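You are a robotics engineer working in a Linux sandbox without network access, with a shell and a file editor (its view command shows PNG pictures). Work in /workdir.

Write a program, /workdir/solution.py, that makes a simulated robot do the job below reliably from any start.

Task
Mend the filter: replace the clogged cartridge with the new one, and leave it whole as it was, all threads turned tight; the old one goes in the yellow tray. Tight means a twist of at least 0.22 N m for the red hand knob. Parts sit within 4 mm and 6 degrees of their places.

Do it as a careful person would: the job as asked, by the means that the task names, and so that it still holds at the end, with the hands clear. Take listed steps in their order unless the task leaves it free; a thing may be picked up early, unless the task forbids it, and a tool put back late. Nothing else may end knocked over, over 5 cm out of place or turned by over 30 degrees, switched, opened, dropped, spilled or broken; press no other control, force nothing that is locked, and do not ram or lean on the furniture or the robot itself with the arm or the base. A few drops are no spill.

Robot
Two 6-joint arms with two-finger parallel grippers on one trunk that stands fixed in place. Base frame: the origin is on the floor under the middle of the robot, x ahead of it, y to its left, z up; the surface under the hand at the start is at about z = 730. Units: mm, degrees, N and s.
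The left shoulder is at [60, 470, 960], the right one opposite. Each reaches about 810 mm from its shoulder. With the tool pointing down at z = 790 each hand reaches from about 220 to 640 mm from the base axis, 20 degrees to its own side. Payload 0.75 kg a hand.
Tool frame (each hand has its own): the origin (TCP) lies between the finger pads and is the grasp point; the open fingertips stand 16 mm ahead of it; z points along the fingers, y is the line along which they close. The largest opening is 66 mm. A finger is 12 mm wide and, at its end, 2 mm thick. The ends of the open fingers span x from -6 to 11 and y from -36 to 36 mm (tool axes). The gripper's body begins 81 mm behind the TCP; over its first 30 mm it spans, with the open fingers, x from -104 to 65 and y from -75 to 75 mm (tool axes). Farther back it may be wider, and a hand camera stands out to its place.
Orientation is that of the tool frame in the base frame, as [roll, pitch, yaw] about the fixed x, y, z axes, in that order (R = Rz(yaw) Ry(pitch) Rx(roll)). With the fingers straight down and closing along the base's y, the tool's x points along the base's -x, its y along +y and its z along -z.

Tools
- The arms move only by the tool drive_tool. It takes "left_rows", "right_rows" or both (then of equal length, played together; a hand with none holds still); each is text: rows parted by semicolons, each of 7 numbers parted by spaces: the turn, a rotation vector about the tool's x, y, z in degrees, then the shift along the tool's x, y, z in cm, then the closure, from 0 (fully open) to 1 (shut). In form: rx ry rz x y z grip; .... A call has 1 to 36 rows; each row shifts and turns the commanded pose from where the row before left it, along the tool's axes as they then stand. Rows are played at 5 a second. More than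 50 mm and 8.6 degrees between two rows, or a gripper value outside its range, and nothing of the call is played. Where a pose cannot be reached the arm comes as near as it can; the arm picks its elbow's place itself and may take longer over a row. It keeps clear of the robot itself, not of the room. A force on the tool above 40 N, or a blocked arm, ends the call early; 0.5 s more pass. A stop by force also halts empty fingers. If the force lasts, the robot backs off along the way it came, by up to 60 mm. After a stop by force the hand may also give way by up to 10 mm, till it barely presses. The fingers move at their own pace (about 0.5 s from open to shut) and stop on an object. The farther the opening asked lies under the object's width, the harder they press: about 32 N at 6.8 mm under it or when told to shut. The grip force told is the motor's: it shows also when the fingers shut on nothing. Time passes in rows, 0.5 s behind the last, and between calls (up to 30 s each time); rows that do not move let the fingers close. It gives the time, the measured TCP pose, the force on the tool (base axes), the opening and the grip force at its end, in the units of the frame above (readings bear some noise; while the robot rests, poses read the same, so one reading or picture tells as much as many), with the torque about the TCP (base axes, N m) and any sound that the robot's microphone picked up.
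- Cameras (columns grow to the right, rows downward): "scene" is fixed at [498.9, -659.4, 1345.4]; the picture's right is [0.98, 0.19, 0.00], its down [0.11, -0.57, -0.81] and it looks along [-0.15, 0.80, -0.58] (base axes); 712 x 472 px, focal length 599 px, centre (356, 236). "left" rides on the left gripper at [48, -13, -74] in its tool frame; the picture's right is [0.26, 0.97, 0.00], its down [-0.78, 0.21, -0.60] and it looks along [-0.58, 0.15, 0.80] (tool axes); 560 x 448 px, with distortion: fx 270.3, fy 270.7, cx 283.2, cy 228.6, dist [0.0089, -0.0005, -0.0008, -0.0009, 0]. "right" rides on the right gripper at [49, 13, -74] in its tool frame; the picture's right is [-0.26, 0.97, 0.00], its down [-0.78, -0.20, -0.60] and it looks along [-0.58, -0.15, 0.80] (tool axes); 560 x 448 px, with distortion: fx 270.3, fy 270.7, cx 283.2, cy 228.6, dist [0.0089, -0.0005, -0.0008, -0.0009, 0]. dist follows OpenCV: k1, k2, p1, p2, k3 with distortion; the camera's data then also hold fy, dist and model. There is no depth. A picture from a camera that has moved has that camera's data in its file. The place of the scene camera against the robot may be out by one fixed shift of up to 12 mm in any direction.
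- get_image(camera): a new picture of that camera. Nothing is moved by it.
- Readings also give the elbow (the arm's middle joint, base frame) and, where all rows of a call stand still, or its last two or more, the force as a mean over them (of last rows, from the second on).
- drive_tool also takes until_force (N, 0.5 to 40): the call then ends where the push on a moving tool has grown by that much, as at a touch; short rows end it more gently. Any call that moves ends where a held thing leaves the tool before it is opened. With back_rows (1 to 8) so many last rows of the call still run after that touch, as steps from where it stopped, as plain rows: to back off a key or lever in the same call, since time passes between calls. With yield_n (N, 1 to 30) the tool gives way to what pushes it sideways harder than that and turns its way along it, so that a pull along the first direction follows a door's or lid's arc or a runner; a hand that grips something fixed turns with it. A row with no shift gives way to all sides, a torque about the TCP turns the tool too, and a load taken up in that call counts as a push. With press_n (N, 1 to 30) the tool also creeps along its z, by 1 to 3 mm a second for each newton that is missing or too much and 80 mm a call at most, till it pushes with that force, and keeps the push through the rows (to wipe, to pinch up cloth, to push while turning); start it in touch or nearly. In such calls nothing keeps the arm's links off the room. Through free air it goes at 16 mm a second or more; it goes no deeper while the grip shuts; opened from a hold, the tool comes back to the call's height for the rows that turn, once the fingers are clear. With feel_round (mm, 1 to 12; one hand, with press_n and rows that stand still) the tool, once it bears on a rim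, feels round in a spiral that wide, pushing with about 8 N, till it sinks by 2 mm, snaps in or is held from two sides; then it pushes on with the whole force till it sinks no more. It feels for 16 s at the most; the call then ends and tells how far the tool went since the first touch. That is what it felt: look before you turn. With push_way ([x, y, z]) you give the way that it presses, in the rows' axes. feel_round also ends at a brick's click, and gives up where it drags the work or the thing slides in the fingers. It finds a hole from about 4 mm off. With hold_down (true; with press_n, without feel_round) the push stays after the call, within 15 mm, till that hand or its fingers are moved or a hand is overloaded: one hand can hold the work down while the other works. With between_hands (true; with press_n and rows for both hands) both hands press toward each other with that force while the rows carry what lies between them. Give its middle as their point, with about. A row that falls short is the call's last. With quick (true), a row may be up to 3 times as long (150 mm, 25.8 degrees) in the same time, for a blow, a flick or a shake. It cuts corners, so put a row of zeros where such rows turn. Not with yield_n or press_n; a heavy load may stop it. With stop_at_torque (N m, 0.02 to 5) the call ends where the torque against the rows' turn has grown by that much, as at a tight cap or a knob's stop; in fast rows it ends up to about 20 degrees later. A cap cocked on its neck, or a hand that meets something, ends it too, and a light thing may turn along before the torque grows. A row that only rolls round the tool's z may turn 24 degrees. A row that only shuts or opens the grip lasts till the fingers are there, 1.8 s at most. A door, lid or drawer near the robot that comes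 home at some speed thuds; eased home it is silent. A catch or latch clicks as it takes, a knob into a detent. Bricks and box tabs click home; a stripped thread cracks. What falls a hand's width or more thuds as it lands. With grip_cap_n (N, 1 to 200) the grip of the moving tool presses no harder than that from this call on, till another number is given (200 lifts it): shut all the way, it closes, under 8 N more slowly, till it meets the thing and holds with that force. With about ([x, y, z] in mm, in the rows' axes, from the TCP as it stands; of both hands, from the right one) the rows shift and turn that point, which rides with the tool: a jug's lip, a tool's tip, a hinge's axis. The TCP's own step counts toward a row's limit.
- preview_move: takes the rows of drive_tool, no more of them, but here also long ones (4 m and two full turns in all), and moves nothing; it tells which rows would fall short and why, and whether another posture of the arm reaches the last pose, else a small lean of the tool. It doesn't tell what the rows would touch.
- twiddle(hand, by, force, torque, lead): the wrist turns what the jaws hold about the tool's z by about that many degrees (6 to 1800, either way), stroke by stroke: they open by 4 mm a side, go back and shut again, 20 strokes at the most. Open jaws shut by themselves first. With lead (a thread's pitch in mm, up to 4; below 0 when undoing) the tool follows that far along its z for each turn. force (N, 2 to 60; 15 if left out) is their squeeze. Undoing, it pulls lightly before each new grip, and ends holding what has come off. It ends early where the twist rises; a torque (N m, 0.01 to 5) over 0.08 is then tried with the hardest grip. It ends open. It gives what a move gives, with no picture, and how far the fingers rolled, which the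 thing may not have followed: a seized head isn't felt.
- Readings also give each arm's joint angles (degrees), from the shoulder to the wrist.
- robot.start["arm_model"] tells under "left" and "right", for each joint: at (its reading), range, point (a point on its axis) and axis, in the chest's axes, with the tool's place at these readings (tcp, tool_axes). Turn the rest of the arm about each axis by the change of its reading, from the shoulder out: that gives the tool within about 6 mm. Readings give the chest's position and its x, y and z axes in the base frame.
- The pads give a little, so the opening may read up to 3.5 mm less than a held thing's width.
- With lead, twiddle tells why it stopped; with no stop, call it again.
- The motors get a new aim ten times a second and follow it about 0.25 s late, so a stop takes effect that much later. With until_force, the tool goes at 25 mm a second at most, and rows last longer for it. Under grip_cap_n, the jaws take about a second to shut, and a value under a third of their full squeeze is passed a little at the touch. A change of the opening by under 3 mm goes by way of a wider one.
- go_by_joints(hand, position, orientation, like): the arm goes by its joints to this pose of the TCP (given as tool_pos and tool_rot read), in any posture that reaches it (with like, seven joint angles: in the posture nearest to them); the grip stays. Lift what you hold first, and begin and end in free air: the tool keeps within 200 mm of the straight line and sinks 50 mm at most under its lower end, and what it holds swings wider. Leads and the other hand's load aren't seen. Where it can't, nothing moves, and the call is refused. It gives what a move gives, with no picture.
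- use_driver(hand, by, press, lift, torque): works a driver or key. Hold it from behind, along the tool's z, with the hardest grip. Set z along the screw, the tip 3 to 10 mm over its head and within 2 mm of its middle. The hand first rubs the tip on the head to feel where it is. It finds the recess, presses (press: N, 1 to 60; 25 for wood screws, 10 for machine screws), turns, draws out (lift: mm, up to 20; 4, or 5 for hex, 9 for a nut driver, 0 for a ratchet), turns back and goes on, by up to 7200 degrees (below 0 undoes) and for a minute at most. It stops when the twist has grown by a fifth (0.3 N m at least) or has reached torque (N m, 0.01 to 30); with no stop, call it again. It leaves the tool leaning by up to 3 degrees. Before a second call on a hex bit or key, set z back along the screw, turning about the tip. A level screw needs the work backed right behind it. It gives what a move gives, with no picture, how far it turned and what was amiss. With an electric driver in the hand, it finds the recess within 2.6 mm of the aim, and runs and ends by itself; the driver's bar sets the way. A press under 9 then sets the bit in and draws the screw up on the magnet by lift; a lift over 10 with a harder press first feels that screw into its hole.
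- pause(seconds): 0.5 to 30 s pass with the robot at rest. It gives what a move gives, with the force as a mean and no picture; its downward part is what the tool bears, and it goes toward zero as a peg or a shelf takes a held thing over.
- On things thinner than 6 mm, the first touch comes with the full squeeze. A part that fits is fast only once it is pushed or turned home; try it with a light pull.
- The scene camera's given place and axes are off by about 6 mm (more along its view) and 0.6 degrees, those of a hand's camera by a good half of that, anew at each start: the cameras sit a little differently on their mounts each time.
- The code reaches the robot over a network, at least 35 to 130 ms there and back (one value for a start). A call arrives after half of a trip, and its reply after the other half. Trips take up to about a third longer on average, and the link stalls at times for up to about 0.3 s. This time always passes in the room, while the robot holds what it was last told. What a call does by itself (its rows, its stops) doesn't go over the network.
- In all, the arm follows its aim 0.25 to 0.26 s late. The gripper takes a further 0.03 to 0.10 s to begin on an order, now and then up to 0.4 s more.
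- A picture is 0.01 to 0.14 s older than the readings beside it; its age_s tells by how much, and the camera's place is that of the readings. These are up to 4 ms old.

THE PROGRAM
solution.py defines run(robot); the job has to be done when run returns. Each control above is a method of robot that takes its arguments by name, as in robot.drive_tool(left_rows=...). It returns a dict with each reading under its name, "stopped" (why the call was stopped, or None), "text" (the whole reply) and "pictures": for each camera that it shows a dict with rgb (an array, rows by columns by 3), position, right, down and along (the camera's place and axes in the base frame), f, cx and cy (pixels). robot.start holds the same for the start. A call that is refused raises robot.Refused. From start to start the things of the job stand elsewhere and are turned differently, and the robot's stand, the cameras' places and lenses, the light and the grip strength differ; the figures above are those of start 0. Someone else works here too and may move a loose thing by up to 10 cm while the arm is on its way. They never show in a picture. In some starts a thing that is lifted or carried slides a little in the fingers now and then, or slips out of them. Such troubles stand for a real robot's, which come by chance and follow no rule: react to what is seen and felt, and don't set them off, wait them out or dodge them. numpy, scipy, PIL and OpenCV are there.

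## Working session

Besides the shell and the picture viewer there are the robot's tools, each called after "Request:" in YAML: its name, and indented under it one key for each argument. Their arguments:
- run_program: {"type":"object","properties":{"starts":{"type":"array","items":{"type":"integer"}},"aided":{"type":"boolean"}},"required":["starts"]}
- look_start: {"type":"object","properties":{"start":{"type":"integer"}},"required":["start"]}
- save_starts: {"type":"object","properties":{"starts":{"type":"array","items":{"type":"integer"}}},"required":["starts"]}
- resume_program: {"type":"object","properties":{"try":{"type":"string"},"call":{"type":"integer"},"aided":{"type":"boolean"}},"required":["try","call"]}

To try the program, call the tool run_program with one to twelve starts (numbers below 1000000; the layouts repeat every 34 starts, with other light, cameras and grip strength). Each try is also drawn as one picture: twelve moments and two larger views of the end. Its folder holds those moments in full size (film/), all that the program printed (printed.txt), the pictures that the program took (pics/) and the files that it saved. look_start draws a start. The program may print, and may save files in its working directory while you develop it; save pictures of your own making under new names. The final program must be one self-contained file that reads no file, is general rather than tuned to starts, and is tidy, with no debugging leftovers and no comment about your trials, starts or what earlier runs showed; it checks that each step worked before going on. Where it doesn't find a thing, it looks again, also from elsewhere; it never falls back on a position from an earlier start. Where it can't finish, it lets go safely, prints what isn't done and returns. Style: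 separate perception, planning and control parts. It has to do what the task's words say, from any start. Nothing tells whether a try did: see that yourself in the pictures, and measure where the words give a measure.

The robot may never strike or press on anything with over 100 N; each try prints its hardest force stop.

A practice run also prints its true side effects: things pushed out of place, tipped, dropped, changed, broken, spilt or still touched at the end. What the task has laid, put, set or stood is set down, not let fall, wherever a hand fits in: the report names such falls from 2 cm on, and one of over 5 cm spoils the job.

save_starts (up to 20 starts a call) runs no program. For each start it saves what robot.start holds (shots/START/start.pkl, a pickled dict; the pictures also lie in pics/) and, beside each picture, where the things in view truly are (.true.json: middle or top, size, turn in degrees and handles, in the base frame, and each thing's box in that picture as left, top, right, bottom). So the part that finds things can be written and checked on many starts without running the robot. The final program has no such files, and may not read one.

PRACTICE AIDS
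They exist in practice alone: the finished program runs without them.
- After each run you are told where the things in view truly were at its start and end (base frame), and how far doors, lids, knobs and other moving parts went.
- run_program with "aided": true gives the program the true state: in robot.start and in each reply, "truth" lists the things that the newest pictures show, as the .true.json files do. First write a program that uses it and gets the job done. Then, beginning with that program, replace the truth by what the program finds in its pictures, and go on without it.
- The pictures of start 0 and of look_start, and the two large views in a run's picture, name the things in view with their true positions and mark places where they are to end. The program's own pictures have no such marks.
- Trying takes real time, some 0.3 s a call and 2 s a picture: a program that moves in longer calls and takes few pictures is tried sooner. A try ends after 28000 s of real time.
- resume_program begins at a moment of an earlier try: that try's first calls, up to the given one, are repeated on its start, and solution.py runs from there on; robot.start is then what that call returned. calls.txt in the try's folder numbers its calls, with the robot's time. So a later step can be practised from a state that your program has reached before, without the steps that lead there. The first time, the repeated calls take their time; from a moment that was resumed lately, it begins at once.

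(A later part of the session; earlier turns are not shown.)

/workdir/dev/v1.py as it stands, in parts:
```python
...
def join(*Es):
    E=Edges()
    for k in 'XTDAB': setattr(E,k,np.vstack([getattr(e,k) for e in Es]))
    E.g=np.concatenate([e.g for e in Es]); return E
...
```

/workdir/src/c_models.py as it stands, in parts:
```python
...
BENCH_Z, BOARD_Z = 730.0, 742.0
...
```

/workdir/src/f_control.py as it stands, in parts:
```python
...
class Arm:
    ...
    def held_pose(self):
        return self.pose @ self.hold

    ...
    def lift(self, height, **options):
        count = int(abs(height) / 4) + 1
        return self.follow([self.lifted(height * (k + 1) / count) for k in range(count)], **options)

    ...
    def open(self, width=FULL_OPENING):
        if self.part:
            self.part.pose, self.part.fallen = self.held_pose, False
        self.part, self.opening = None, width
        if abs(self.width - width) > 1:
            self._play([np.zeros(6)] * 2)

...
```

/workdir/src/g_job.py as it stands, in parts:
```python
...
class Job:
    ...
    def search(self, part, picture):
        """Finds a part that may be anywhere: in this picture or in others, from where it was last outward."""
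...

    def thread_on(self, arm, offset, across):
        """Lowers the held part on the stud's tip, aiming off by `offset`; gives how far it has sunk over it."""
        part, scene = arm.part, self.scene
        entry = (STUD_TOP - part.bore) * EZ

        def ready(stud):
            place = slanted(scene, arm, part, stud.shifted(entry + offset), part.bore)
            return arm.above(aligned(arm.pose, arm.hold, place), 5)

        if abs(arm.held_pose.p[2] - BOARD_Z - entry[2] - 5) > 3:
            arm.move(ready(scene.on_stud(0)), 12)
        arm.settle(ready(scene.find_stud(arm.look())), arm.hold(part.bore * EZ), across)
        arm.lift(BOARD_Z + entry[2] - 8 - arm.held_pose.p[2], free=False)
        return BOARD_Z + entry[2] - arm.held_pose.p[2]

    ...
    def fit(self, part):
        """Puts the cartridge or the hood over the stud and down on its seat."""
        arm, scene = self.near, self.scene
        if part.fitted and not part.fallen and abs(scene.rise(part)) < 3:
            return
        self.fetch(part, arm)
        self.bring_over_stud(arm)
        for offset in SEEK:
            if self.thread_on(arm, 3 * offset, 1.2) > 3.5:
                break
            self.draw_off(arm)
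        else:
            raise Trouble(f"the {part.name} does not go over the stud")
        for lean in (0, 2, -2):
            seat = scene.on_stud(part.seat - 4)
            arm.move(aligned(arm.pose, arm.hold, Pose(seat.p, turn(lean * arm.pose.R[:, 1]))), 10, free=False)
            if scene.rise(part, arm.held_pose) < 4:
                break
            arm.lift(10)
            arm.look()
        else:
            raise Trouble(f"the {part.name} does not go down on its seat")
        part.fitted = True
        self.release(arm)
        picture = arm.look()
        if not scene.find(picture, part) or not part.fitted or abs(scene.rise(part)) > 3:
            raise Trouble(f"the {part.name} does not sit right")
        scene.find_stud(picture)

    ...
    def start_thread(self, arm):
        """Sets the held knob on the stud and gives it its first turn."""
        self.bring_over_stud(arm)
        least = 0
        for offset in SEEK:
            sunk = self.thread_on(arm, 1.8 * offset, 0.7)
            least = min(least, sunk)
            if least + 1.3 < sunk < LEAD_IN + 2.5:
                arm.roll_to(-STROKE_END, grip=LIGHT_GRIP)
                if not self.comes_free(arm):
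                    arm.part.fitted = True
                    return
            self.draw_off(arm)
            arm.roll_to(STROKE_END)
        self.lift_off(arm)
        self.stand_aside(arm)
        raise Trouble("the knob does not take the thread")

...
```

```bash
cd /workdir; ls; ls dev; cat dev/e4.py dev/e8.py dev/mk.sh dev/final.sh; ls -d tries/* 2>/dev/null | tail -30
```

```text
__pycache__
dev
pics
runs
shots
solution.py
src
start0
ck.py
e1.py
e2.py
e3.py
e4.py
e5.py
e6.py
e7.py
e8.py
ed.py
eq.py
ev.py
ev2.py
fev.py
fev.sh
final.sh
final_018.py
fingers.py
hand.py
kin.py
lib.py
mc.py
mcrun.sh
mk.sh
mock.py
mont.py
moved.py
paper.py
pot.py
rec.py
sag.py
shape.py
sm.sh
src_old
src_v2
src_v3
src_v4
src_v5
src_v6
src_v7
t1.py
t2.py
t3.py
t4.py
t5.py
t6.py
t_start.py
t_view.py
v.py
v0.py
v1.py
vl.py
xlib.py
z.py
_attempt=attempt
def attempt(robot,name,*actions):
    try:
        for action in actions: action()
    except (Trouble,robot.Refused) as e:
        REC.say(f'!!! {name}: {e}'); print(REC.n,f'{name}: {e}'); checkpoint(JOB,'trouble'); return False
    checkpoint(JOB,name); return True
def go(job,first=0,last=99):
    global JOB
    JOB=job; robot=REC; steps=job.steps()
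    try:
        for index,(name,step) in list(enumerate(steps))[first:last]:
            if not (attempt(robot,name,step) or any(attempt(robot,name,job.recover,step) for _ in range(RETRIES))):
                job.give_up(); print("Not done:", name); return
        print('DONE')
    except Exception: REC.say(traceback.format_exc()); print(traceback.format_exc()[-600:])
    finally: REC.save()
def run(robot):
    go(begin(robot))
# recovery test: the test rig lets go of the carried part now and then
HAZARD={'knob':1/70,'hood':1/80,'new cartridge':1/110,'old cartridge':1/110}
def run(robot):
    job=begin(robot); rng=np.random.default_rng(int(abs(robot.start['left_force'][0]*1000+robot.start['right_force'][1]*37+robot.start['left_tool_pos'][0]*10)))
    drive=robot.drive_tool; state=dict(left=3,last=0)
    class Rig:
        def __getattr__(s,n): return getattr(robot,n)
        def drive_tool(s,**k):
            key=[x for x in k if x.endswith('_rows')][0]; arm=job.arms[key=='right_rows']; rows=k[key].split('; '); part=arm.part
            if part and not part.fitted and state['left']>0 and REC.n>state['last']+25 and 'stop_at_torque' not in k:
                high=max(arm.held_pose.p[2],(arm.pose_at(arm.aim)@arm.hold).p[2])>830
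                if rng.random()<len(rows)*HAZARD[part.name]*(1 if high else 0.3):
                    i=int(rng.integers(0,max(1,min(len(rows)-2,28)))); state['left']-=1; state['last']=REC.n
                    REC.say('DROP',part.name,i,len(rows)); print(REC.n,'DROP',part.name)
                    rows+=['0 0 0 0 0 0 '+rows[-1].split()[-1]]*8; rows=rows[:36]
                    for j in range(i,i+4): rows[j]=' '.join(rows[j].split()[:6]+['%.3f'%max(0,1-(part.width+9)/66)])
                    k[key]='; '.join(rows)
            return drive(**k)
    REC._r=Rig()
    go(job)
#!/bin/bash
cd /workdir; if [ $1 = e4.py ]; then cat src/*.py dev/rec.py dev/e4.py; else cat src/*.py dev/rec.py dev/e4.py dev/$1; fi > solution.py; python3 -m py_compile solution.py
#!/bin/bash
cd /workdir; cat src/*.py | grep -v 'picture.board, picture.plate = board, plate' > solution.py; python3 -m py_compile solution.py && awk 'length>120' solution.py | wc -l
```

```bash
cd /workdir; sed -n 165,260p src/e_plan.py
```

```text
def squared(pose):
    """The pose spun about its axis until its y is level."""
    across = unit(np.cross(EZ, pose.axis) + 1e-3 * EY)
    return Pose(pose.p, np.column_stack([np.cross(across, pose.axis), across, pose.axis]))


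def possible_holds(part):
    """The ways to hold a loose part, each with a cost; the most useful for standing it up come first."""
    tilt, holds = angle_between(part.pose.axis, EZ), []
    grips = [part.grip]
    if not part.upright:
        grips.append(part.height - part.grip if part.reversible else (part.head.low + part.head.high) / 2)
    for lean, grip, back in product((part.lean, *range(-170, 181, 10)), grips, (0, 6, 11)):
        if abs(abs(lean) - tilt) < 65:
            hold = hold_for(part, lean, grip).shifted(back * EZ)
            cost = abs(lean - part.lean) if part.upright else abs(abs(lean) - tilt / 2)
            holds.append((cost + 5 * back + 100 * (not can_stand(hold)) + 0.3 * (part.grip - grip), hold))
    return sorted(holds, key=lambda entry: entry[0])


def plan_any_grasp(scene, arm, part):
    """A grasp with which a loose part can be stood upright elsewhere, or at least laid better; or None."""
    place, best = part.pose if part.upright else squared(part.pose), None
    for narrow, (cost, hold) in product((False, True), possible_holds(part)):
        if best is None or cost + 300 * narrow < best.cost - 10:
            plan = plan_reach(scene, arm, part, place, hold, hover_height(part, part.upright), part.step or 10, narrow)
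            best = cheapest([best, plan and plan._replace(cost=plan.cost + cost + 300 * narrow)])
    return best


def resting_poses(part, spot, tilt):
    """The ways in which a part can rest with this tilt and its middle over a spot."""
    for heading in range(0, 360, 30) if tilt % 180 else [0]:
        R = turn(heading * EZ) @ turn(tilt * EY)
        yield Pose(spot + dict(part.rests)[tilt] * EZ - R[:, 2] * (1, 1, 0) * part.height / 2, R)


def free_spot(scene, part, users, spared=(), tilt=0):
    """The best free place for a part to rest with this tilt, or None.

    users: the arms that have to reach it, each with the holds of which one will do.
    spared: other parts, each with a place kept for it.
    """
    radius, step = (np.hypot(part.radius, part.height / 2), 20) if tilt else (part.radius, 10)
    spots = np.pad(grid((180, step), (400, step)), ((0, 0), (0, 1)))
    on_bench = (abs(spots[:, :2]) < (-BENCH_EDGE_X - radius - 10, BENCH_END - radius)).all(1)
    spots = spots[on_board(spots, radius + 4 if tilt else min(radius, 30) + 4) | (~on_board(spots, -radius - 8) & on_bench)]
    spots[:, 2] = np.where(on_board(spots), BOARD_Z, BENCH_Z)
    room = [norm(np.maximum(abs(pose.inverse()(spots)[:, :2]) - half, 0))
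            for pose, half in ((scene.pot, (PLATE[0], NIPPLE_END)), (scene.tray, TRAY[:2]))]
    for other in scene.parts:
        if other is not part and other.pose is not None and not other.fitted:
            room.append(norm(spots[:, :2] - other.middle[:2]) - (other.radius if other.upright else other.height / 1.7) - 10)
    room += [norm(spots - place.p) - other.radius - 10 for other, place in spared if place]
    room = np.min(room, axis=0) - radius
    distance = np.array([norm(to_shoulder(arm, spots)) for arm, _ in users])
    cost = 2 * np.maximum(0, 30 - room) + 0.05 * norm(spots - scene.pot.p) + 60 * ~on_board(spots)
    cost += np.maximum(0, spots[:, 0] - BOARD[1])
    cost += 0.5 * np.maximum(0, distance.max(0) - 540) + np.maximum(0, 330 - distance.min(0))
    best, rise = None, hover_height(part, not tilt)
    for k in [k for k in np.argsort(cost) if room[k] > 6 and distance[:, k].max() < 680]:
        if best and cost[k] > best.cost - (40 if tilt else 11):
            break
        for place in resting_poses(part, spots[k], tilt):
            plans = (cheapest(plan_reach(scene, arm, part, place, hold, rise, 180 if tilt % 180 else 20) for hold in holds)
                     for arm, holds in users)
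            plans = list(takewhile(bool, plans))
            if len(plans) == len(users):
                best = cheapest([best, Plan(cost[k] + max(plan.cost for plan in plans), place)])
    return best and best.pose


def better_rest(scene, arm, taker):
    """A free place where the held part rests nearer to upright, or can be grasped better next time; or None."""
    part = arm.part
    if can_stand(arm.hold):
        for user, leans in ((taker, [part.lean]), (arm, [part.lean]), (taker, [-40, 40])):
            place = free_spot(scene, part, [(arm, [arm.hold]), (user, [hold_for(part, lean) for lean in leans])])
            if place:
                return place
    own = arm.hold.spun(bearing(arm.hold.R[1]) - 90)
    for tilt, _ in part.rests[1:]:
        if abs(angle_between(own.axis, -EZ) - tilt) < 65:
            holds = [hold_for(part, lean * max(tilt - 45, 25)).shifted(6 * EZ) for lean in (-1, 1)]
            place = free_spot(scene, part, [(arm, [own]), (arm, holds)], tilt=tilt)
            if place:
                return place
    return None


def within_reach(arm, pose):
    """The pose, drawn in toward the shoulder as far as needed."""
    inward = unit(to_shoulder(arm, pose.p))
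    for _ in range(3):
        pose = pose.shifted(inward * max(0, wrist_distance(arm, pose) - FULL_REACH + 1))
    return pose
```

```bash
cd /workdir; ls runs | tail -40; cat dev/rec.py; cat dev/sm.sh; ls runs/020_start36
```

```text
015_start33
015_start6
015_start8
015_start9
016_start11
016_start14
016_start15
016_start17
016_start18
016_start23
016_start26
016_start30
016_start42
016_start43
016_start46
016_start5
017_start36
017_start37
017_start39
017_start40
017_start45
017_start47
017_start49
017_start50
017_start53
017_start55
017_start60
017_start66
018_start204
018_start205
018_start212
018_start221
019_start36
019_start37
019_start39
019_start40
020_start36
020_start39
020_start40
020_start45

# ---------------- development wrapper ----------------
import pickle, time, traceback, io
np.set_printoptions(precision=1, suppress=True, linewidth=220)
TRUE = {"old cartridge": "clogged cartridge", "new cartridge": "new cartridge", "hood": "filter hood", "knob": "red hand knob", "pot": "dust filter pot", "tray": "yellow tray"}
class Rec:
    def __init__(s, robot, first=0):
        s._r=robot; s.start=robot.start; s.Refused=robot.Refused; s.log=[('start',{},robot.start)]; s.truth={}; s.first=first; s.out=open('trace.txt','w'); s.looks=[]; s.P=None; s.last=robot.start
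        s._t(robot.start)
    def _t(s,o):
        for t in o.get('truth',[]) or []:
            if 'centre' in t: s.truth[t['name']]=t
        if 'filter kit board' in s.truth: s.P=vec(*s.truth['filter kit board']['centre'][:2],0)+(10,0,0)
    def __getattr__(s,n):
        if n.startswith('__'): raise AttributeError(n)
        f=getattr(s._r,n)
        def g(**k):
            o=f(**k); s.log.append((n,k,o)); s._t(o)
            if n!='get_image': s.last=o
            return o
        return g
    @property
    def n(s): return s.first+len(s.log)-1
    def say(s,*a): print(s.n,*a,file=s.out,flush=True)
    def tr(s,name):
        t=s.truth.get(TRUE.get(name))
        return f"T({' '.join('%d'%round(v) for v in vec(*t['centre'])-s.P)} y{t['yaw']:.0f} t{t['tilt']})" if t and s.P is not None else ''
    def save(s):
        slim=[(n,k,{a:({c:{x:y for x,y in d.items() if x!='rgb'} for c,d in b.items()} if a=='pictures' and b and n!='start' else b) for a,b in o.items()}) for n,k,o in s.log]
        pickle.dump((slim,s.looks),open('log.pkl','wb'))
REC=None
def plain(x):
    return {'p':x.p,'R':x.R} if isinstance(x,Pose) else x
def extra(o):
    return ' | '.join(l for l in o['text'].split('\n') if not l.startswith(('t:','left_','right_','chest','left joints allow','right joints allow')))
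def wrap(cls,name,before=None,after=None):
    f=getattr(cls,name)
    def g(self,*a,**k):
        if before: before(self,*a,**k)
        try: r=f(self,*a,**k)
        except Trouble as e:
            if cls is Arm and name=='_play': after(self,None,*a,**k)
            raise
        if after: after(self,r,*a,**k)
        return r
    setattr(cls,name,g)
def _after_play(a,r,steps,**k):
    p=a.pose; o=REC.last
    REC.say(f"{a.side[0]} t{o['t']:.1f} r{len(steps)} p{p.p} q{a.joints} F{a.force} Tz{a.torque@p.axis:.2f} w{a.width}", (f"held{a.held_pose.p}{np.degrees(a.held_pose.axis[:2])}" if a.part else f"tilt{np.degrees(p.axis[:2])}"), {x:y for x,y in k.items() if x!='grip_cap_n'} or '', extra(o))
wrap(Arm,'_play',after=_after_play)
def _after_look(a,pic,data=None):
    REC.looks.append(dict(n=REC.n,side=a.side,data=data or REC.log[-1][2]['pictures'][a.side],tool=plain(a.pose),read=plain(a.read),mount=plain(a.camera.mount),gain=a.camera.gain,width=a.width,part=a.part and a.part.name,hold=plain(a.hold),pot=plain(a.scene.pot),parts={p.name:plain(p.pose) for p in a.scene.parts},truth=dict(REC.truth),P=REC.P,located=pic.located))
    REC.say(f"  look {a.side[0]} {int(pic.located)} b{pic.board.count}/{pic.board.tried} pl{pic.plate.count}/{pic.plate.tried} dq{a.offsets} err{a.error} pot{a.scene.pot.p[:2]} y{bearing(a.scene.pot.R[:,0]):.1f} {REC.tr('pot')}",
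            f"hold{a.hold(a.hold.inverse().p*EZ)} lean{np.degrees(np.arctan2(a.hold.axis[0],-a.hold.axis[2])):.1f},{np.degrees(a.hold.axis[1]):.1f} mid{a.held_pose(a.part.height/2*EZ)} {REC.tr(a.part.name)}" if a.part else '')
wrap(Arm,'look',after=_after_look)
wrap(HandCamera,'measure_hold',after=lambda s,r,*a: r is None and REC.say('  hold not seen'))
wrap(Scene,'follow',after=lambda s,r,pic,part,*a,**k: REC.say(f"  follow {part.name} {r}", r and f"{part.middle} tilt{angle_between(part.pose.axis,EZ):.0f}", REC.tr(part.name)))
wrap(Scene,'find',after=lambda s,r,pic,part,*a,**k: None if REC.quiet else REC.say(f"  find {part.name} {r}", part.pose is not None and f"{part.middle} tilt{angle_between(part.pose.axis,EZ):.0f} y{bearing(part.pose.R[:,0]):.0f}", REC.tr(part.name)))
wrap(Scene,'follow',after=lambda s,r,*a,**k: setattr(REC,'quiet',r))
wrap(Scene,'sightings',after=lambda s,r,pic,part: REC.say(f'  sightings {part.name}',*[f'{part.middle_at(p).round()}t{angle_between(p.axis,EZ):.0f}' for p in r[:3]],REC.tr(part.name)))
wrap(Scene,'confirm',after=lambda s,r,a,b,part,g: REC.say(f'  confirm {part.name} {r}',r and f'{part.middle} tilt{angle_between(part.pose.axis,EZ):.0f}',REC.tr(part.name)))
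0 and wrap(Scene,'find',after=lambda s,r,pic,part,*a,**k: REC.say(f"  find {part.name} {r}", part.pose is not None and f"{part.middle} tilt{angle_between(part.pose.axis,EZ):.0f} y{bearing(part.pose.R[:,0]):.0f}", REC.tr(part.name)))
wrap(Scene,'find_stud',after=lambda s,r,pic: s.hood.fitted and REC.say(f'  stud {r.p} play {s.stud_play}'))
wrap(Scene,'find_pot',after=lambda s,r,pic: REC.say(f'  find_pot {r} {s.pot.p} y{bearing(s.pot.R[:,0]):.1f}',REC.tr('pot')))
wrap(Scene,'find_tray',after=lambda s,r,pic: REC.say(f"  tray {r} {s.tray.p} y{bearing(s.tray.R[:,0]):.0f}", REC.tr('tray')))
for _n in [n for n,f in vars(Job).items() if callable(f) and not n.startswith('_') and n not in ('view','locate','park','steps','use','to_shoulder','close_on','locate_hands','spare_places','release')]:
    wrap(Job,_n,before=lambda s,*a,_n=_n,**k: REC.say('==',_n,*[getattr(x,'name',getattr(x,'side',x.p if isinstance(x,Pose) else x if isinstance(x,(int,float)) else '')) for x in a]))
class _P(pickle.Pickler):
    def persistent_id(s,o):
        if o is REC: return 'robot'
        if isinstance(o,type) and globals().get(o.__name__) is o and o.__module__!='scipy.spatial.transform._rotation': return 'cls:'+o.__name__
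class _U(pickle.Unpickler):
    def persistent_load(s,i): return REC if i=='robot' else globals()[i[4:]]
def checkpoint(job,tag):
    _P(open(f'ck_{REC.n}.pkl','wb')).dump(job); REC.say('checkpoint',tag)
def restore(robot,path):
    global REC
    REC=Rec(robot,int(path.rsplit('_',1)[1][:-4])); job=_U(open(path,'rb')).load()
    fresh=Job(robot) if 0 else Scene()
    for a,b in zip(job.scene.parts,fresh.parts): a.drums,a.head,a.width=b.drums,b.head,b.width
    for k,v in vars(fresh).items(): vars(job.scene).setdefault(k,v)
    if REC.P is None: REC.P=job.arms[0].kit.p.round(-1)
    return job
def begin(robot):
    global REC
    REC=Rec(robot); return Job(REC)
def do_steps(job,first=0,last=99):
    for name,step in job.steps()[first:last]:
        step(); checkpoint(job,name)
#!/bin/bash
# short trace: sm.sh run lo hi
awk -v a=${2:-0} -v b=${3:-9999} '$1>=a && $1<=b' /workdir/runs/$1/trace.txt | grep -E "== (pick|put|search|fit|take_off|disc|screw_on|stand_up)|sightings|confirm|find |!!!|DROP|Error|Traceback" | cut -c1-${4:-140}
calls.txt
ck_104.pkl
ck_169.pkl
ck_183.pkl
ck_202.pkl
ck_270.pkl
ck_272.pkl
ck_5.pkl
ck_61.pkl
ck_68.pkl
ck_90.pkl
film
film.png
log.pkl
pics
printed.txt
solution.py
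trace.txt
```

```bash
cd /workdir; grep -n "STUD_TOP\b" src/c_models.py src/b_vision.py | head; sed -n 1,113p src/c_models.py
```

```text
# ======================================================================================
# Perception: what the things look like
# ======================================================================================

BENCH_Z, BOARD_Z = 730.0, 742.0
BENCH_EDGE_X, BENCH_END, WALL_X = -209.0, 445.0, 225.3
BOARD = (-124.0, 104.0, 314.0)          # the green mat: near x, far x, half length
LABEL = (-121.5, -107.0, 75.0)          # the white label, likewise
PLATE = (55.0, 60.0, 10.0)              # the pot's foot plate: half widths, height
FULL_OPENING = 66.0

# dent: the depth between five lobes. bevel: by how much a smaller top face is narrower and higher.
Drum = namedtuple("Drum", "radius low high colour dent bevel", defaults=(0.0, None))


def drum_rings(drum, count=60):
    """Points round each of a drum's rims, the lowest rim first."""
    angle = np.linspace(0, 2 * np.pi, count, endpoint=False)
    radius = drum.radius - drum.dent * (1 - np.cos(5 * angle)) / 2
    ring = radius[:, None] * np.column_stack([np.cos(angle), np.sin(angle), 0 * angle])
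    rings = [ring + drum.low * EZ, ring + drum.high * EZ]
    if drum.bevel:
        rings.append(ring * (1 - drum.bevel[0] / drum.radius) + (drum.high + drum.bevel[1]) * EZ)
    return rings


def drum_edges(drum, eye):
    """A drum's outline as seen from the eye."""
    rings = drum_rings(drum)
    tangents = unit(np.roll(rings[0], -1, 0) - np.roll(rings[0], 1, 0))
    outward = np.cross(tangents, EZ)
    slopes = [outward, *(unit(upper - lower) for lower, upper in zip(rings, rings[1:])), -outward]
    edges = Edges()
    for ring, below, above in zip(rings, slopes, slopes[1:]):
        below_shows, above_shows = ((np.cross(tangents, slope) * (eye - ring)).sum(1) > 0 for slope in (below, above))
        rim = Edges(ring, tangents, np.where(above_shows[:, None], above, -below), drum.colour, None)
        edges += rim[below_shows != above_shows]
    if drum.colour not in PLEATED and not drum.dent and drum.high - drum.low > 8 and norm(eye[:2]) > drum.radius:
        for side in (-1, 1):
            out = level(bearing(eye) + side * np.degrees(np.arccos(drum.radius / norm(eye[:2]))))
            foot = drum.radius * out
            edges += line_edge(foot + (drum.low + 1) * EZ, foot + (drum.high - 1) * EZ, -out, drum.colour, None, 6)
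    return edges


def drum_faces(drum, eye):
    """Points inside a drum's outline as seen from the eye, with their colour as the inner side's."""
    radius = drum.radius - drum.dent
    ring = np.array([level(angle) for angle in range(0, 360, 20)])
    faces = [(0.7 * radius * ring + drum.low * EZ, -EZ), (0.7 * radius * ring + drum.high * EZ, EZ)]
    faces += [(radius * ring + z * EZ, ring) for z in np.arange(drum.low + 5, drum.high - 4, 8)]
    points = [points[(unit(eye - points) * normal).sum(1) > 0.35] for points, normal in faces]
    return Edges(np.vstack(points), inner=drum.colour)


def stack_points(drums, eye, features):
    """The edges or faces of a stack of drums, without what the drums hide, or all but hide, of each other."""
    shown = Edges()
    for drum in drums:
        own = features(drum, eye)
        for other in drums:
            if other is not drum:
                radius = other.radius + 0.03 * np.maximum(0, abs(own.points[:, 2] - other.low) - 20)
                own = own[~behind_cylinder(own.points, eye, other.low * EZ, radius, other.high - other.low)]
        shown += own
    return shown


def board_edges(eye):
    """The edges of the fixed things: the mat, its label and the foot of the wall."""
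    near, far, end = BOARD
    z = BOARD_Z
    edges = line_edge((far, -end, z), (far, end, z), -EX, "board", "wood", 90)
    edges += line_edge((WALL_X, -450, BENCH_Z), (WALL_X, 450, BENCH_Z), -EX, "wood", "wall", 70)
    edges += line_edge((BENCH_EDGE_X, -400, BENCH_Z), (BENCH_EDGE_X, 400, BENCH_Z), EX, "wood", None, 60)
    for x, inward in zip(LABEL[:2], (EX, -EX)):
        edges += line_edge((x, -LABEL[2], z), (x, LABEL[2], z), inward, "label", "board", 25)
    for side in (-1, 1):
        edges += line_edge((near, side * 85, z), (near, side * end, z), EX, "board", "wood", 35)
        edges += line_edge((near, side * end, z), (far, side * end, z), -side * EY, "board", "wood", 40)
        y = side * LABEL[2]
        edges += line_edge((LABEL[0] + 2, y, z), (LABEL[1] - 2, y, z), -side * EY, "label", "board", 6)
    return edges[~behind_cylinder(edges.points, eye, vec(0, 0, 750), 51, 108)]


def pot_edges(eye):
    """The edges of the pot's foot plate, in the pot's frame."""
    edges = Edges()
    for side in (-1, 1):
        for out, across, reach, half in ((side * EX, EY, *PLATE[:2]), (side * EY, EX, *PLATE[1::-1])):
            middle = out * reach + EZ * (2 if eye @ out > reach else PLATE[2])
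            edges += line_edge(middle - (half - 4) * across, middle + (half - 4) * across, -out, "pot", "board", 26)
    return edges[~behind_cylinder(edges.points, eye, 8 * EZ, 51, 108)]


def finger_corners(side, opening, back):
    """Where a finger's two long outline edges are, this far back from its tip, in the tool frame."""
    y, z = opening / 2, 14.95 - back
    return (vec(-0.74 - 0.350 * back, side * (y - 0.08 + 0.095 * back), z),
            vec(8.83 + 0.211 * back, side * (y + 2.47 + 0.402 * back), z))


def finger_edges(eye):
    """The outline of the open fingers in the hand's camera."""
    edges = Edges()
    for side in (-1, 1):
        far, near = zip(*(finger_corners(side, FULL_OPENING, back) for back in (3, 30, 50)))
        edges += line_edge((0.3, side * 33, 14.95), (7.8, side * 33, 14.95), -EZ, "black", None, 10)
        edges += line_edge(far[0], far[2], EX, "black", None, 22)
        edges += line_edge(near[0], near[1], -EX, "black", None, 20)
    return edges
```

```bash
cd /workdir; cat > /tmp/to.py <<'E'
import glob,re,sys
for f in sorted(glob.glob('/workdir/runs/0[12]*/trace.txt')):
    if int(f.split('/')[3][:3])<15: continue
    L=open(f).read().split('\n'); cur=None; out=[]
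    for i,l in enumerate(L):
        m=re.match(r'\d+ == (fit|screw_on_knob) ?(.*)',l)
        if m: cur=m.group(2) or 'knob'
        if '== thread_on' in l and cur!='knob':
            # find last play before next '==' or before the seat move
            plays=[]
            for l2 in L[i+1:i+14]:
                if '==' in l2: break
                m=re.search(r' r(\d+) .*F\[([^\]]*)\].*held\[([^\]]*)\]',l2)
                if m: plays.append((int(m.group(1)),float(m.group(2).split()[2]),float(m.group(3).split()[2])))
            out.append((cur[:3],plays))
    print(f.split('/')[3],*[f"{c}:"+'>'.join(f'{z:.0f}({F:.0f})' for r,F,z in p[-3:]) for c,p in out])
E
python3 /tmp/to.py | cut -c1-260
```

```text
015_start1 new:888(1)>880(2)>762(7) hoo:833(-2)>819(0)>796(10)
015_start10 new:890(-1)>879(1)>761(5) hoo:832(-3)>818(-1)>795(10)
015_start12 new:889(-4)>879(-2)>763(6) hoo:831(-2)>831(-3)>827(1) hoo:833(0)>820(-2)>796(11)
015_start13 new:891(1)>878(-1)>761(10) hoo:830(-1)>822(2)>796(6)
015_start16 new:887(1)>886(2)>881(3) new:891(-1)>878(2)>762(14) hoo:832(-0)>818(1)>795(14)
015_start28 new:889(-2)>876(-2)>762(11) hoo:832(-2)>820(1)>796(11)
015_start3 new:890(-2)>877(-2)>763(7) hoo:830(-1)>819(-0)>796(7)
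015_start32 new:890(-1)>877(-1)>761(10) hoo:832(-1)>825(6) hoo:831(-1)>822(2)>796(8)
015_start33 new:891(-1)>880(1)>762(11) hoo:831(-0)>819(0)>795(13)
015_start6 new:890(-1)>879(2)>762(10) hoo:831(-2)>821(-1)>796(6)
015_start8 new:888(-1)>878(0)>763(9) hoo:831(-2)>819(-2)>796(10)
015_start9 new:891(-2)>874(-4)>763(10) hoo:831(-3)>832(-2)>826(1) hoo:831(-0)>826(-2) hoo:834(-2)>815(-3)>797(2)
016_start11 new:887(-2)>880(1)>762(8) hoo:831(-0)>819(0)>796(14)
016_start14 new:888(2)>888(-2)>882(2) new:882(1) new:888(-1)>876(1)>763(15) hoo:830(-3)>825(6) hoo:831(-3)>819(-1)>796(14)
016_start15 new:890(-4)>877(1)>762(7) hoo:831(-2)>821(0)>796(8)
016_start17
016_start18 new:889(2)>888(-3)>881(1) new:890(0)>881(2) new:889(0)>889(-1)>881(1) new:889(-1)>877(0)>762(9) hoo:832(0)>818(-2)>796(12)
016_start23 new:892(1)>870(1)>760(12) hoo:833(-2)>822(1)>796(5)
016_start26 new:890(-1)>872(-3)>762(14) hoo:830(-2)>819(-1)>796(13)
016_start30 new:888(2)>878(-2)>763(3) hoo:826(-1)>831(-1)>824(1) hoo:832(-1)>822(-1)>798(1)
016_start42 new:882(-3)>891(-4)>882(0) new:890(1)>881(-1) new:890(-4)>873(-2)>763(11) hoo:833(-1)>821(-2)>795(9)
016_start43 new:882(-5)>888(-3)>883(2) new:888(-4)>880(-4)>763(2) hoo:832(-4)>820(-2)>797(3)
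016_start46 new:888(-4)>876(-3)>762(9) hoo:827(-3)>834(-0)>825(-0) hoo:826(1) hoo:834(-0)>833(-1)>826(-1) hoo:833(0)>827(-1) hoo:831(-2)>828(3) hoo:839(-2)>834(-0)>826(8) hoo:830(1)>826(3) hoo:832(-3)>822(1)>796(8)
016_start5 new:890(-2)>876(-2)>762(12) hoo:830(-1)>819(1)>796(13)
017_start36
017_start37
017_start39
017_start40
017_start45
017_start47
017_start49
017_start50
017_start53
017_start55
017_start60
017_start66
019_start36 new:767(3)>774(-1)>766(-2)
019_start37 new:888(-2)>879(-2)>762(7) hoo:831(-0)>822(-1)>796(5)
019_start39
019_start40
020_start36 new:887(-2)>889(-3)>883(-0) new:882(-1) new:890(-0)>882(-2) new:889(-3)>890(-4)>882(-1) new:892(-1)>891(-4)>882(5) new:888(-3)>881(1) new:891(-0)>881(1) new:893(1)>890(0)>881(5) new:889(1)>876(2)>762(13) hoo:832(-2)>819(-1)>796(14)
020_start39 new:889(-2)>881(2) new:890(1)>881(2) new:890(-2)>875(1)>762(10) hoo:830(-1)>822(0)>795(11)
020_start40 new:891(2)>873(-2)>762(11) hoo:830(-0)>821(1)>796(8)
020_start45 new:888(-4)>876(-1)>762(10) hoo:830(-3) hoo:833(-2)>816(-2)>796(13)
```

```bash
cd /workdir; cat dev/ed.py; python3 - <<'E'
exec(open('/workdir/dev/ed.py').read())
p='src/g_job.py'
s=open(p).read()
s=s.replace('''    def thread_on(self, arm, offset, across):
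        """Lowers the held part on the stud's tip, aiming off by `offset`; gives how far it has sunk over it."""''','''    def thread_on(self, arm, offset, across, depth):
        """Lowers the held part to `depth` under the stud's tip, aiming off by `offset`; gives how far it has sunk."""''')
s=s.replace("arm.lift(BOARD_Z + entry[2] - 8 - arm.held_pose.p[2], free=False)","arm.lift(BOARD_Z + entry[2] - depth - arm.held_pose.p[2], free=False)")
s=s.replace("if self.thread_on(arm, 3 * offset, 1.2) > 3.5:","if self.thread_on(arm, 3 * offset, across=1.2, depth=15) > 6:")
s=s.replace("sunk = self.thread_on(arm, 1.8 * offset, 0.7)","sunk = self.thread_on(arm, 1.8 * offset, across=0.7, depth=8)")
open(p,'w').write(s)
E
grep -n "thread_on" src/g_job.py; cat src/d_scene.py
```

```text
def sub(f,a,b,n=1):
    f='/workdir/'+f; s=open(f).read(); assert s.count(a)>=1,(f,a); open(f,'w').write(s.replace(a,b) if n==0 else s.replace(a,b,n))
def cut(f,a,b,new):
    f='/workdir/'+f; s=open(f).read(); i=s.index(a); j=s.index(b,i) if b else len(s); open(f,'w').write(s[:i]+new+s[j:])
235:    def thread_on(self, arm, offset, across, depth):
262:            if self.thread_on(arm, 3 * offset, across=1.2, depth=15) > 6:
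324:            sunk = self.thread_on(arm, 1.8 * offset, across=0.7, depth=8)
# ======================================================================================
# Perception: where the things are
# ======================================================================================

STUD_TOP, NIPPLE_Z = 142.0, 33.0        # above the pot's foot
POT_BODY = (50.0, 63.0)                 # radius, height
NIPPLE_END = 69.0                       # from the pot's axis, along y
TRAY = (85.0, 60.0, 30.0)               # half widths, height
TRAY_Y, TRAY_FLOOR = 245.0, 746.0


class Trouble(Exception):
    """A step did not work."""


class Part:
    """A round part. Its frame has the origin in the middle of its foot and z along its axis.

    bulk: cylinders on its foot that hold it, each as radius and height, the widest first.
    seat: the foot's height above the pot's foot when it is fitted. bore: the height at which
    it meets the stud's tip. grip: the height of the grasp point. lean: how the fingers lean on
    it. rests: the ways in which it can lie, each as its tilt and the height of its origin.
    """

    def __init__(self, name, drums, bulk, seat=0, bore=0, grip=0, lean=0, rests=(), reversible=False):
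        self.name, self.drums, self.rests, self.reversible = name, drums, rests, reversible
        self.seat, self.bore, self.grip, self.lean = seat, bore, grip, lean
        self.bulk, self.radius, self.height = bulk, bulk[0][0], bulk[-1][1]
        self.head = drums[-1]
        self.width = 2 * self.head.radius - self.head.dent - 1
        self.spins = range(-36, 36, 12) if self.head.dent else [0]
        self.pose = None
        self.fitted = self.fallen = False       # on the stud; not set down since it last slipped

    def edges(self, eye):
        return stack_points(self.drums, eye, drum_edges)

    def faces(self, eye):
        return stack_points(self.drums, eye, drum_faces)

    def hull(self):
        return np.vstack([ring for drum in self.drums for ring in drum_rings(drum, 20)])

    @property
    def upright(self):
        return angle_between(self.pose.axis, EZ) < 15

    @property
    def middle(self):
        return self.middle_at(self.pose)

    def middle_at(self, pose):
        return pose(self.height / 2 * EZ)

    @property
    def step(self):
        """The turn from one even grasp on its lobes to the next, or 0 where any grasp will do."""
        return 36 if self.head.dent and self.upright else 0

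    def rest_height(self, tilt):
        """The height of its origin when it touches the floor with this tilt."""
        cos, sin, _ = level(tilt)
        return max(radius * sin - min(0, height * cos) for radius, height in self.bulk)

    def end_for_end(self, pose):
        return pose @ Pose(self.height * EZ, UPSIDE_DOWN)


def make_cartridge(name, colour):
    drums = [Drum(27, 0, 4.5, "cap"), Drum(23.5, 4.5, 80.5, colour), Drum(27, 80.5, 85, "cap")]
    return Part(name, drums, [(27, 85)], seat=20, grip=71, lean=-12, rests=[(0, 0), (90, 26.5)], reversible=True)


def make_hood():
    drums = [Drum(20, 57.7, 77, "neck")]
    return Part("hood", drums, [(49, 40), (40, 52), (30, 57), (20, 77)], seat=54, bore=57, grip=76, lean=-12, rests=[(0, 0), (90, 48)])


def make_knob():
    drums = [Drum(8, 0.3, 9, "brass"), Drum(20.1, 10, 21, "knob", 3.25, (3, 3))]
    return Part("knob", drums, [(20, 24)], seat=131, grip=20, rests=[(0, 0), (45, 5.7), (90, 16.5), (180, 24)])


def stud_edges(eye):
    """The outline of the stud's tip against the hood's neck, in the hood's frame."""
    edges = drum_edges(Drum(4, 78, 87, "steel", 0, (1, 1)), eye)
    return Edges(edges.points, edges.tangents, edges.inward, "steel", "neck")[edges.points[:, 2] > 78.5]


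def likeness(tones, colour, tolerance=0.2):
    return np.exp(-0.5 * (norm(tones - TONES[colour]) / tolerance) ** 2)


def on_board(points, margin=0.0):
    x, y = points[..., 0], points[..., 1]
    return (x > BOARD[0] + margin) & (x < BOARD[1] - margin) & (abs(y) < BOARD[2] - margin)


def in_tray(points, tray, margin=0.0):
    return (abs(tray.inverse()(points)[..., :2]) < np.array(TRAY[:2]) - margin).all(-1)


def locate_kit(pictures):
    """The kit's origin in the base frame, roughly: where the colours of mat, bench and tray fit best."""
    names = ("board", "wood", "tray", "wall")
    points = np.column_stack([grid((200, 25), (400, 25)), np.full(17 * 33, BOARD_Z)])
    points = points[(norm(points[:, :2]) > 100) & (points[:, 0] > -180)]
    expected = np.where(in_tray(points, Pose(TRAY_Y * EY)), 2, np.where(on_board(points), 0, 1))
    points = np.vstack([points, [(WALL_X, y, BENCH_Z + 40) for y in range(-400, 401, 25)]])
    expected = np.r_[expected, np.full(33, 3)]
    origins = np.column_stack([grid((200, 10), (350, 10)) + (450, 0), np.zeros(41 * 71)])
    total = np.zeros(len(origins))
    for picture in pictures:
        alike = np.array([likeness(picture.tones, name) for name in names])
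        kinds = np.where(alike.max(0) > 0.3, alike.argmax(0), -1)
        at = picture.project(origins[:, None] + points)
        shown = picture.shows(at)
        index = np.where(shown[..., None], at, 0).astype(int)
        kind = kinds[index[..., 1], index[..., 0]]
        total += (np.where(kind == expected, np.where(expected == 1, 0.5, 1), -1) * (kind >= 0) * shown).sum(1)
    return origins[total.argmax()]


class Scene:
    """What is known of the things on the bench, in the kit frame."""

    def __init__(self):
        self.pot = Pose(BOARD_Z * EZ)
        self.tray = Pose(vec(0, TRAY_Y, BOARD_Z))
        self.stud_play = np.zeros(3)        # from the fitted hood's axis to the stud's
        self.stand = None                   # the upper front edge of the robot's own base plate
        self.old, self.new = make_cartridge("old cartridge", "dirt"), make_cartridge("new cartridge", "paper")
        self.hood, self.knob = make_hood(), make_knob()
        self.parts = [self.old, self.new, self.hood, self.knob]
        for part in (self.old, self.hood, self.knob):
            part.pose, part.fitted = self.on_stud(part.seat), True

    def on_stud(self, height):
        return Pose(self.pot.p + height * EZ)

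    def over_stud(self, pose):
        return norm((pose.p - self.pot.p)[:2]) < 20

    def rise(self, part, pose=None):
        """How far a part on the stud is above its seat."""
        return (pose or part.pose).p[2] - self.pot.p[2] - part.seat

    def move_pot(self, pose):
        for part in self.parts:
            if part.fitted:
                part.pose = part.pose.shifted(pose.p - self.pot.p)
        self.pot = pose

    def floor(self, points):
        """The height of what a thing stands on there."""
        return np.where(in_tray(points, self.tray), TRAY_FLOOR, np.where(on_board(points), BOARD_Z, BENCH_Z))

    def unhidden(self, picture, pose, edges):
        """The points of a part at this pose that the pot does not hide."""
        return edges[~behind_cylinder(pose(edges.points), picture.camera.p, self.pot.p, *POT_BODY)]

    def model(self, picture, part, pose):
        return lambda eye: self.unhidden(picture, pose, part.edges(eye))

    def track(self, picture, part, pose):
        """Looks for a resting part close to this pose, upright if it may be; gives its pose and the Match."""
        model, priors, best = self.model(picture, part, pose), [(pose, spread(6, 6, 10, 6, 6, 4))], None
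        if angle_between(pose.axis, EZ) < 15:
            upright = Pose(pose.p, turn_onto(pose.axis, EZ) @ pose.R)
            priors.insert(0, (upright, spread(0.2, 0.2, 10, 6, 6, 3 if part.fitted else 1)))
        for prior, covariance in priors:
            guesses = [prior.spun(spin).shifted((*step, 0)) for spin in part.spins for step in grid((6, 2), (6, 2))]
            estimate, match = fit_pose(picture, model, picture.camera.inverse().__matmul__, covariance, guesses, 8, 3)
            if best is None or match.share > best[1].share + 0.15:
                best = estimate.pose, match
            if match.share > 0.72:
                break
        return best

    def quality(self, picture, part, pose, match):
        """How well both the outline and the colours of a part at this pose agree with the picture, from 0 to 1."""
        return min(match.share, 1) * self.face_share(picture, part, pose)

    def face_share(self, picture, part, pose):
        """The share of a part's faces that show in their own colours if it is at this pose."""
        faces = self.unhidden(picture, pose, part.faces(pose.inverse()(picture.camera.p)))
        at = picture.project(pose(faces.points))
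        shown = picture.shows(at)
        return np.mean(alike(sample(picture.tones, at[None, shown])[0], faces.inner[shown])) if shown.sum() > 5 else 0

    def patches(self, picture, part):
        """The middle pixels of the largest patches in the colour of a part's head that no other part explains."""
        mask = (alike(picture.tones, TONES[part.head.colour]) & (picture.covered == 0)).astype(np.uint8)
        for other in self.parts:
            if other is not part and other.pose is not None and other.head.colour == part.head.colour:
                cv2.fillConvexPoly(mask, picture.hull((picture.camera.inverse() @ other.pose)(other.hull())), 0)
        mask = cv2.morphologyEx(mask, cv2.MORPH_OPEN, np.ones((3, 3), np.uint8))
        _, _, stats, centres = cv2.connectedComponentsWithStats(mask)
        spots = picture.on_level(centres, BOARD_Z + part.height)
        likely = (stats[:, 4] > 50) & (spots[:, 0] > BENCH_EDGE_X - 40) & (norm(spots - picture.camera.p) < 700)
        return [centres[k] for k in np.argsort(-stats[:, 4]) if k and likely[k]][:6]

    def poses_at(self, picture, part, pixel, tilt, heights):
        """The two likeliest poses with this tilt for a part whose head shows at a pixel.

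        heights: of the part's origin over the floor; all but the first two count only on the pot.
        """
        head, to_camera, rated = (part.head.low + part.head.high) / 2 * EZ, picture.camera.inverse(), []
        for heading in np.linspace(0, 360, int(23.5 * level(tilt)[1]) + 1, endpoint=False):
            R = turn(heading * EZ) @ turn(tilt * EY)
            for k, rise in enumerate(np.add(heights, (R @ head)[2])):
                spot = picture.on_level([pixel], self.floor(picture.on_level([pixel], BOARD_Z + rise)[0]) + rise)[0]
                if BENCH_EDGE_X < spot[0] < WALL_X and (k < 2 or norm((spot - self.pot.p)[:2]) < 70):
                    poses = [Pose(spot - R @ head + (*step, 0), R) for step in grid((12, 4), (12, 4))]
                    rates = rate_guesses(picture, part.edges, [to_camera @ pose for pose in poses], 3)
                    if rates.max() > 10:
                        pose = poses[rates.argmax()]
                        rated.append((rates.max() * self.face_share(picture, part, pose), pose))
        return [pose for rate, pose in sorted(rated, key=lambda entry: -entry[0])[:2] if rate > 7]

    def sightings(self, picture, part):
        """The five likeliest poses of a part that may lie or lean anywhere in the picture, the best first."""
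        rests = [(tilt, [height]) for tilt, height in part.rests]
        for tilt in range(0, 181, 18):
            rests.append((tilt, part.rest_height(tilt) + np.arange(0, STUD_TOP if tilt <= 90 else 20, 13)))
        others, found = [other.middle for other in self.parts if other is not part and other.pose], []
        for pixel, rest in product(self.patches(picture, part), rests):
            for guess in self.poses_at(picture, part, pixel, *rest):
                pose, match = self.track(picture, part, guess)
                quality = self.quality(picture, part, pose, match)
                if match.count >= 28 and quality > 0.5 and all(norm(part.middle_at(pose) - p) > 25 for p in others):
                    found.append((match.count * quality, pose))
        return [pose for _, pose in sorted(found, key=lambda entry: -entry[0])[:5]]

    def confirm(self, first, second, part, guesses):
        """Fits a part to two pictures, whose cameras may disagree a little; tells whether it fits both."""
        best, disagreement = (0, None), Estimate(Pose(), spread(0.01, 0.01, 0.01, 1.5, 1.5, 1.5))
        for guess in guesses:
            views = [(first, self.model(first, part, guess), lambda pose, shift: first.camera.inverse() @ shift @ pose),
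                     (second, self.model(second, part, guess), lambda pose, _: second.camera.inverse() @ pose)]
            (fit, _), matches = fit_poses([Estimate(guess, spread(10, 10, 10, 8, 8, 8)), disagreement], views, 18)
            counts = [match.count for match in matches]
            qualities = [self.quality(view[0], part, fit.pose, match) for view, match in zip(views, matches)]
            if np.dot(counts, qualities) > max(best[0], 45) and min(qualities) > 0.45 and min(counts) >= 18:
                best = np.dot(counts, qualities), fit.pose
        return self.note(part, best[1])

    def note(self, part, pose):
        """Takes a pose, if there is one, as the part's; tells whether there was one.

        Of two like ends the foot is taken to be the lower one, or the one nearer to where the part fell from.
        """
        if pose is None:
            return False
        if part.reversible:
            lay = part.pose and abs(part.pose.axis[2]) < 0.5
            top = part.pose.axis if lay else part.middle_at(pose) - (part.pose or self.pot).p
            if (pose.axis[2] if abs(pose.axis[2]) > 0.3 else top[:2] @ pose.axis[:2]) < 0:
                pose = part.end_for_end(pose)
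        part.pose = pose
        part.fitted = self.over_stud(pose) and part.upright
        return True

    def follow(self, picture, part, guesses=()):
        """Looks for a part at the guesses and where it was; notes its pose and tells whether it was found."""
        for guess in filter(None, [*guesses, part.pose]):
            pose, match = self.track(picture, part, guess)
            if match.count >= 22 and match.share > 0.6:
                return self.note(part, pose)
        return False

    def find(self, picture, part):
        """Like follow, but a part that was over the stud is also looked for on it."""
        if self.follow(picture, part):
            return True
        if part.pose is None or not self.over_stud(part.pose):
            return False
        self.find_pot(picture)
        return self.follow(picture, part, [self.on_stud(part.seat + rise) for rise in (0, 7, 14)])

    def find_stud(self, picture):
        """Where the stud's foot seems to be from this camera: by the fitted hood if it shows, else by the pot."""
        if self.hood.fitted:
            neck, match = self.track(picture, self.hood, self.hood.pose)
            if match.count >= 22 and match.share > 0.7:
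                place = picture.camera.inverse().__matmul__
                stud, match = fit_pose(picture, stud_edges, place, spread(.01, .01, .01, 1, 1, .1), [neck], 3)
                if match.count >= 25 and norm(stud.pose.p - neck.p) < 1.5:
                    self.stud_play = stud.pose.p - neck.p
                return Pose((*(neck.p + self.stud_play)[:2], BOARD_Z))
        return self.on_stud(0)

    def find_pot(self, picture):
        """Looks for the pot's plate near its last place, then farther off; tells whether it was found."""
        place = picture.camera.inverse().__matmul__
        for reach, step, yaws in ((12, 2, (6, 3)), (108, 6, (30, 6))):
            guesses = [self.pot.spun(yaw).shifted((x, y, 0)) for x, y, yaw in grid((reach, step), (reach, step), yaws)]
            pot, match = fit_pose(picture, pot_edges, place, spread(.01, .01, 5, 6, 6, .01), guesses, 8)
            if match.count >= 25 and match.share > 0.6:
                self.move_pot(pot.pose)
                return True
        return False

    def find_tray(self, picture):
        """Lays the tray's outline over the yellow in the picture; tells whether enough of it shows."""
        cell = 6
        spots = np.column_stack([grid((240, cell), (300, cell)) + (0, 200), np.full(81 * 101, BOARD_Z + TRAY[2] / 2)])
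        seen = picture.camera.inverse()(spots).reshape(81, 101, 3)
        at = picture.pixels(seen)
        yellow = likeness(sample(picture.tones, at), "tray", 0.3) > 0.4
        votes = (np.where(yellow, 1, -1) * picture.shows(at) * (seen[..., 2] > 15)).astype(np.float32).ravel()
        present = votes[in_tray(spots, self.tray)].sum()
        best = present + 0.15 * abs(present), self.tray
        window = np.column_stack([grid((108, cell), (108, cell)), np.zeros(37 * 37)])
        for yaw in range(-90, 90, 6):
            outline = in_tray(window, Pose().spun(yaw)).reshape(37, 37).astype(np.float32)
            score = cv2.filter2D(votes.reshape(81, 101), -1, outline, borderType=cv2.BORDER_CONSTANT).ravel()
            if score.max() > best[0]:
                best = score.max(), Pose((*spots[score.argmax(), :2], BOARD_Z)).spun(yaw)
        shows = best[0] * cell ** 2 > 0.4 * 4 * TRAY[0] * TRAY[1]
        if shows:
            self.tray = best[1]
        return shows


class HandCamera:
    """A hand's camera: measures how it sits on the hand, where the hand is and how a part sits in the fingers."""

    def __init__(self, mount):
        self.told_mount = self.mount = mount
        self.finger_count = 0
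        self.gain = np.ones(3)

    def prepare(self, data, opening):
        """The picture with its colours evened out and the fingers left out."""
        picture = Picture(data, self.gain)
        if opening > FULL_OPENING - 0.5 and self.finger_count < 100:
            guesses = [self.told_mount.shifted(step) for step in grid((8, 2), (6, 2), (8, 2))]
            estimate, match = fit_pose(picture, finger_edges, Pose.inverse, spread(.25, .25, .25, 5, 5, 5), guesses, 18, 5)
            if match.count > max(self.finger_count, 60):
                self.mount, self.finger_count = estimate.pose, match.count
        for side in (-1, 1):
            corners = [*finger_corners(side, opening, 0), *finger_corners(side, opening, 62), finger_corners(side, opening, 78)[0]]
            picture.cover(self.mount.inverse()(corners))
        return picture

    def measure_hold(self, picture, part, hold):
        """The held part's pose in the tool frame, or None; leaves the part out of the picture."""
        pivot = Pose(hold.inverse().p * EZ)
        to_camera, grasp = self.mount.inverse(), hold @ pivot
        covariance = spread(1, 3, 10, 3, 1.5, 3)

        def place(pose):
            return to_camera @ pose @ pivot.inverse()

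        for guesses in ([grasp], [grasp.spun(spin).nudged(vec(0, tilt, 0, x, 0, z))
                                  for spin in part.spins for tilt, x, z in grid((20, 5), (8, 2), (12, 3))]):
            estimate, match = fit_pose(picture, part.edges, place, covariance, guesses, 12, 5)
            if match.count >= 20 and match.share > 0.6:
                picture.cover(place(estimate.pose)(part.hull()))
                return estimate.pose @ pivot.inverse()
        picture.cover(place(grasp)(part.hull()))
        return None

    def locate(self, picture, tool, pot):
        """Refines the estimates of the tool and the pot; gives them and the Matches of board and pot."""
        def to_camera(pose, *_):
            return (pose @ self.mount).inverse()

        def all_edges(eye):
            return board_edges(eye) + pot_edges(pot.pose.inverse()(eye)).placed(pot.pose)

        doubt = np.sqrt(np.diag(tool.covariance)[:3].max() + np.diag(tool.covariance)[3:].max() / 25)
        if doubt > 0.8:
            axes, span = (tool.pose @ self.mount).R, min(3 * doubt, 12)
            guesses = [tool.pose.nudged(np.r_[axes @ step, 0, 0, 0]) for step in grid((span, 1), (span, 1), (min(span, 6), 2))]
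            tool = Estimate(guesses[rate_guesses(picture, all_edges, [to_camera(g) for g in guesses]).argmax()], tool.covariance)
        views = [(picture, board_edges, to_camera), (picture, pot_edges, lambda hand, pose: to_camera(hand) @ pose)]
        return fit_poses([tool, pot], views, 18 if doubt > 3 else 12 if doubt > 0.8 else 8)

    def balance(self, picture):
        """Sets the colour gain by the green mat."""
        at = picture.project(np.column_stack([grid((90, 15), (300, 20)), np.full(13 * 31, BOARD_Z)]))
        at = at[picture.shows(at)][None]
        if at.size:
            colours = sample(picture.rgb, at)[0][likeness(sample(picture.tones, at)[0], "board") > 0.4]
            if len(colours) > 40:
                self.gain = self.gain * (np.array(COLOURS["board"]) / np.median(colours, axis=0)) ** 0.7
```

```bash
cd /workdir; dev/mk.sh e8.py
```

```text
(no output)
```

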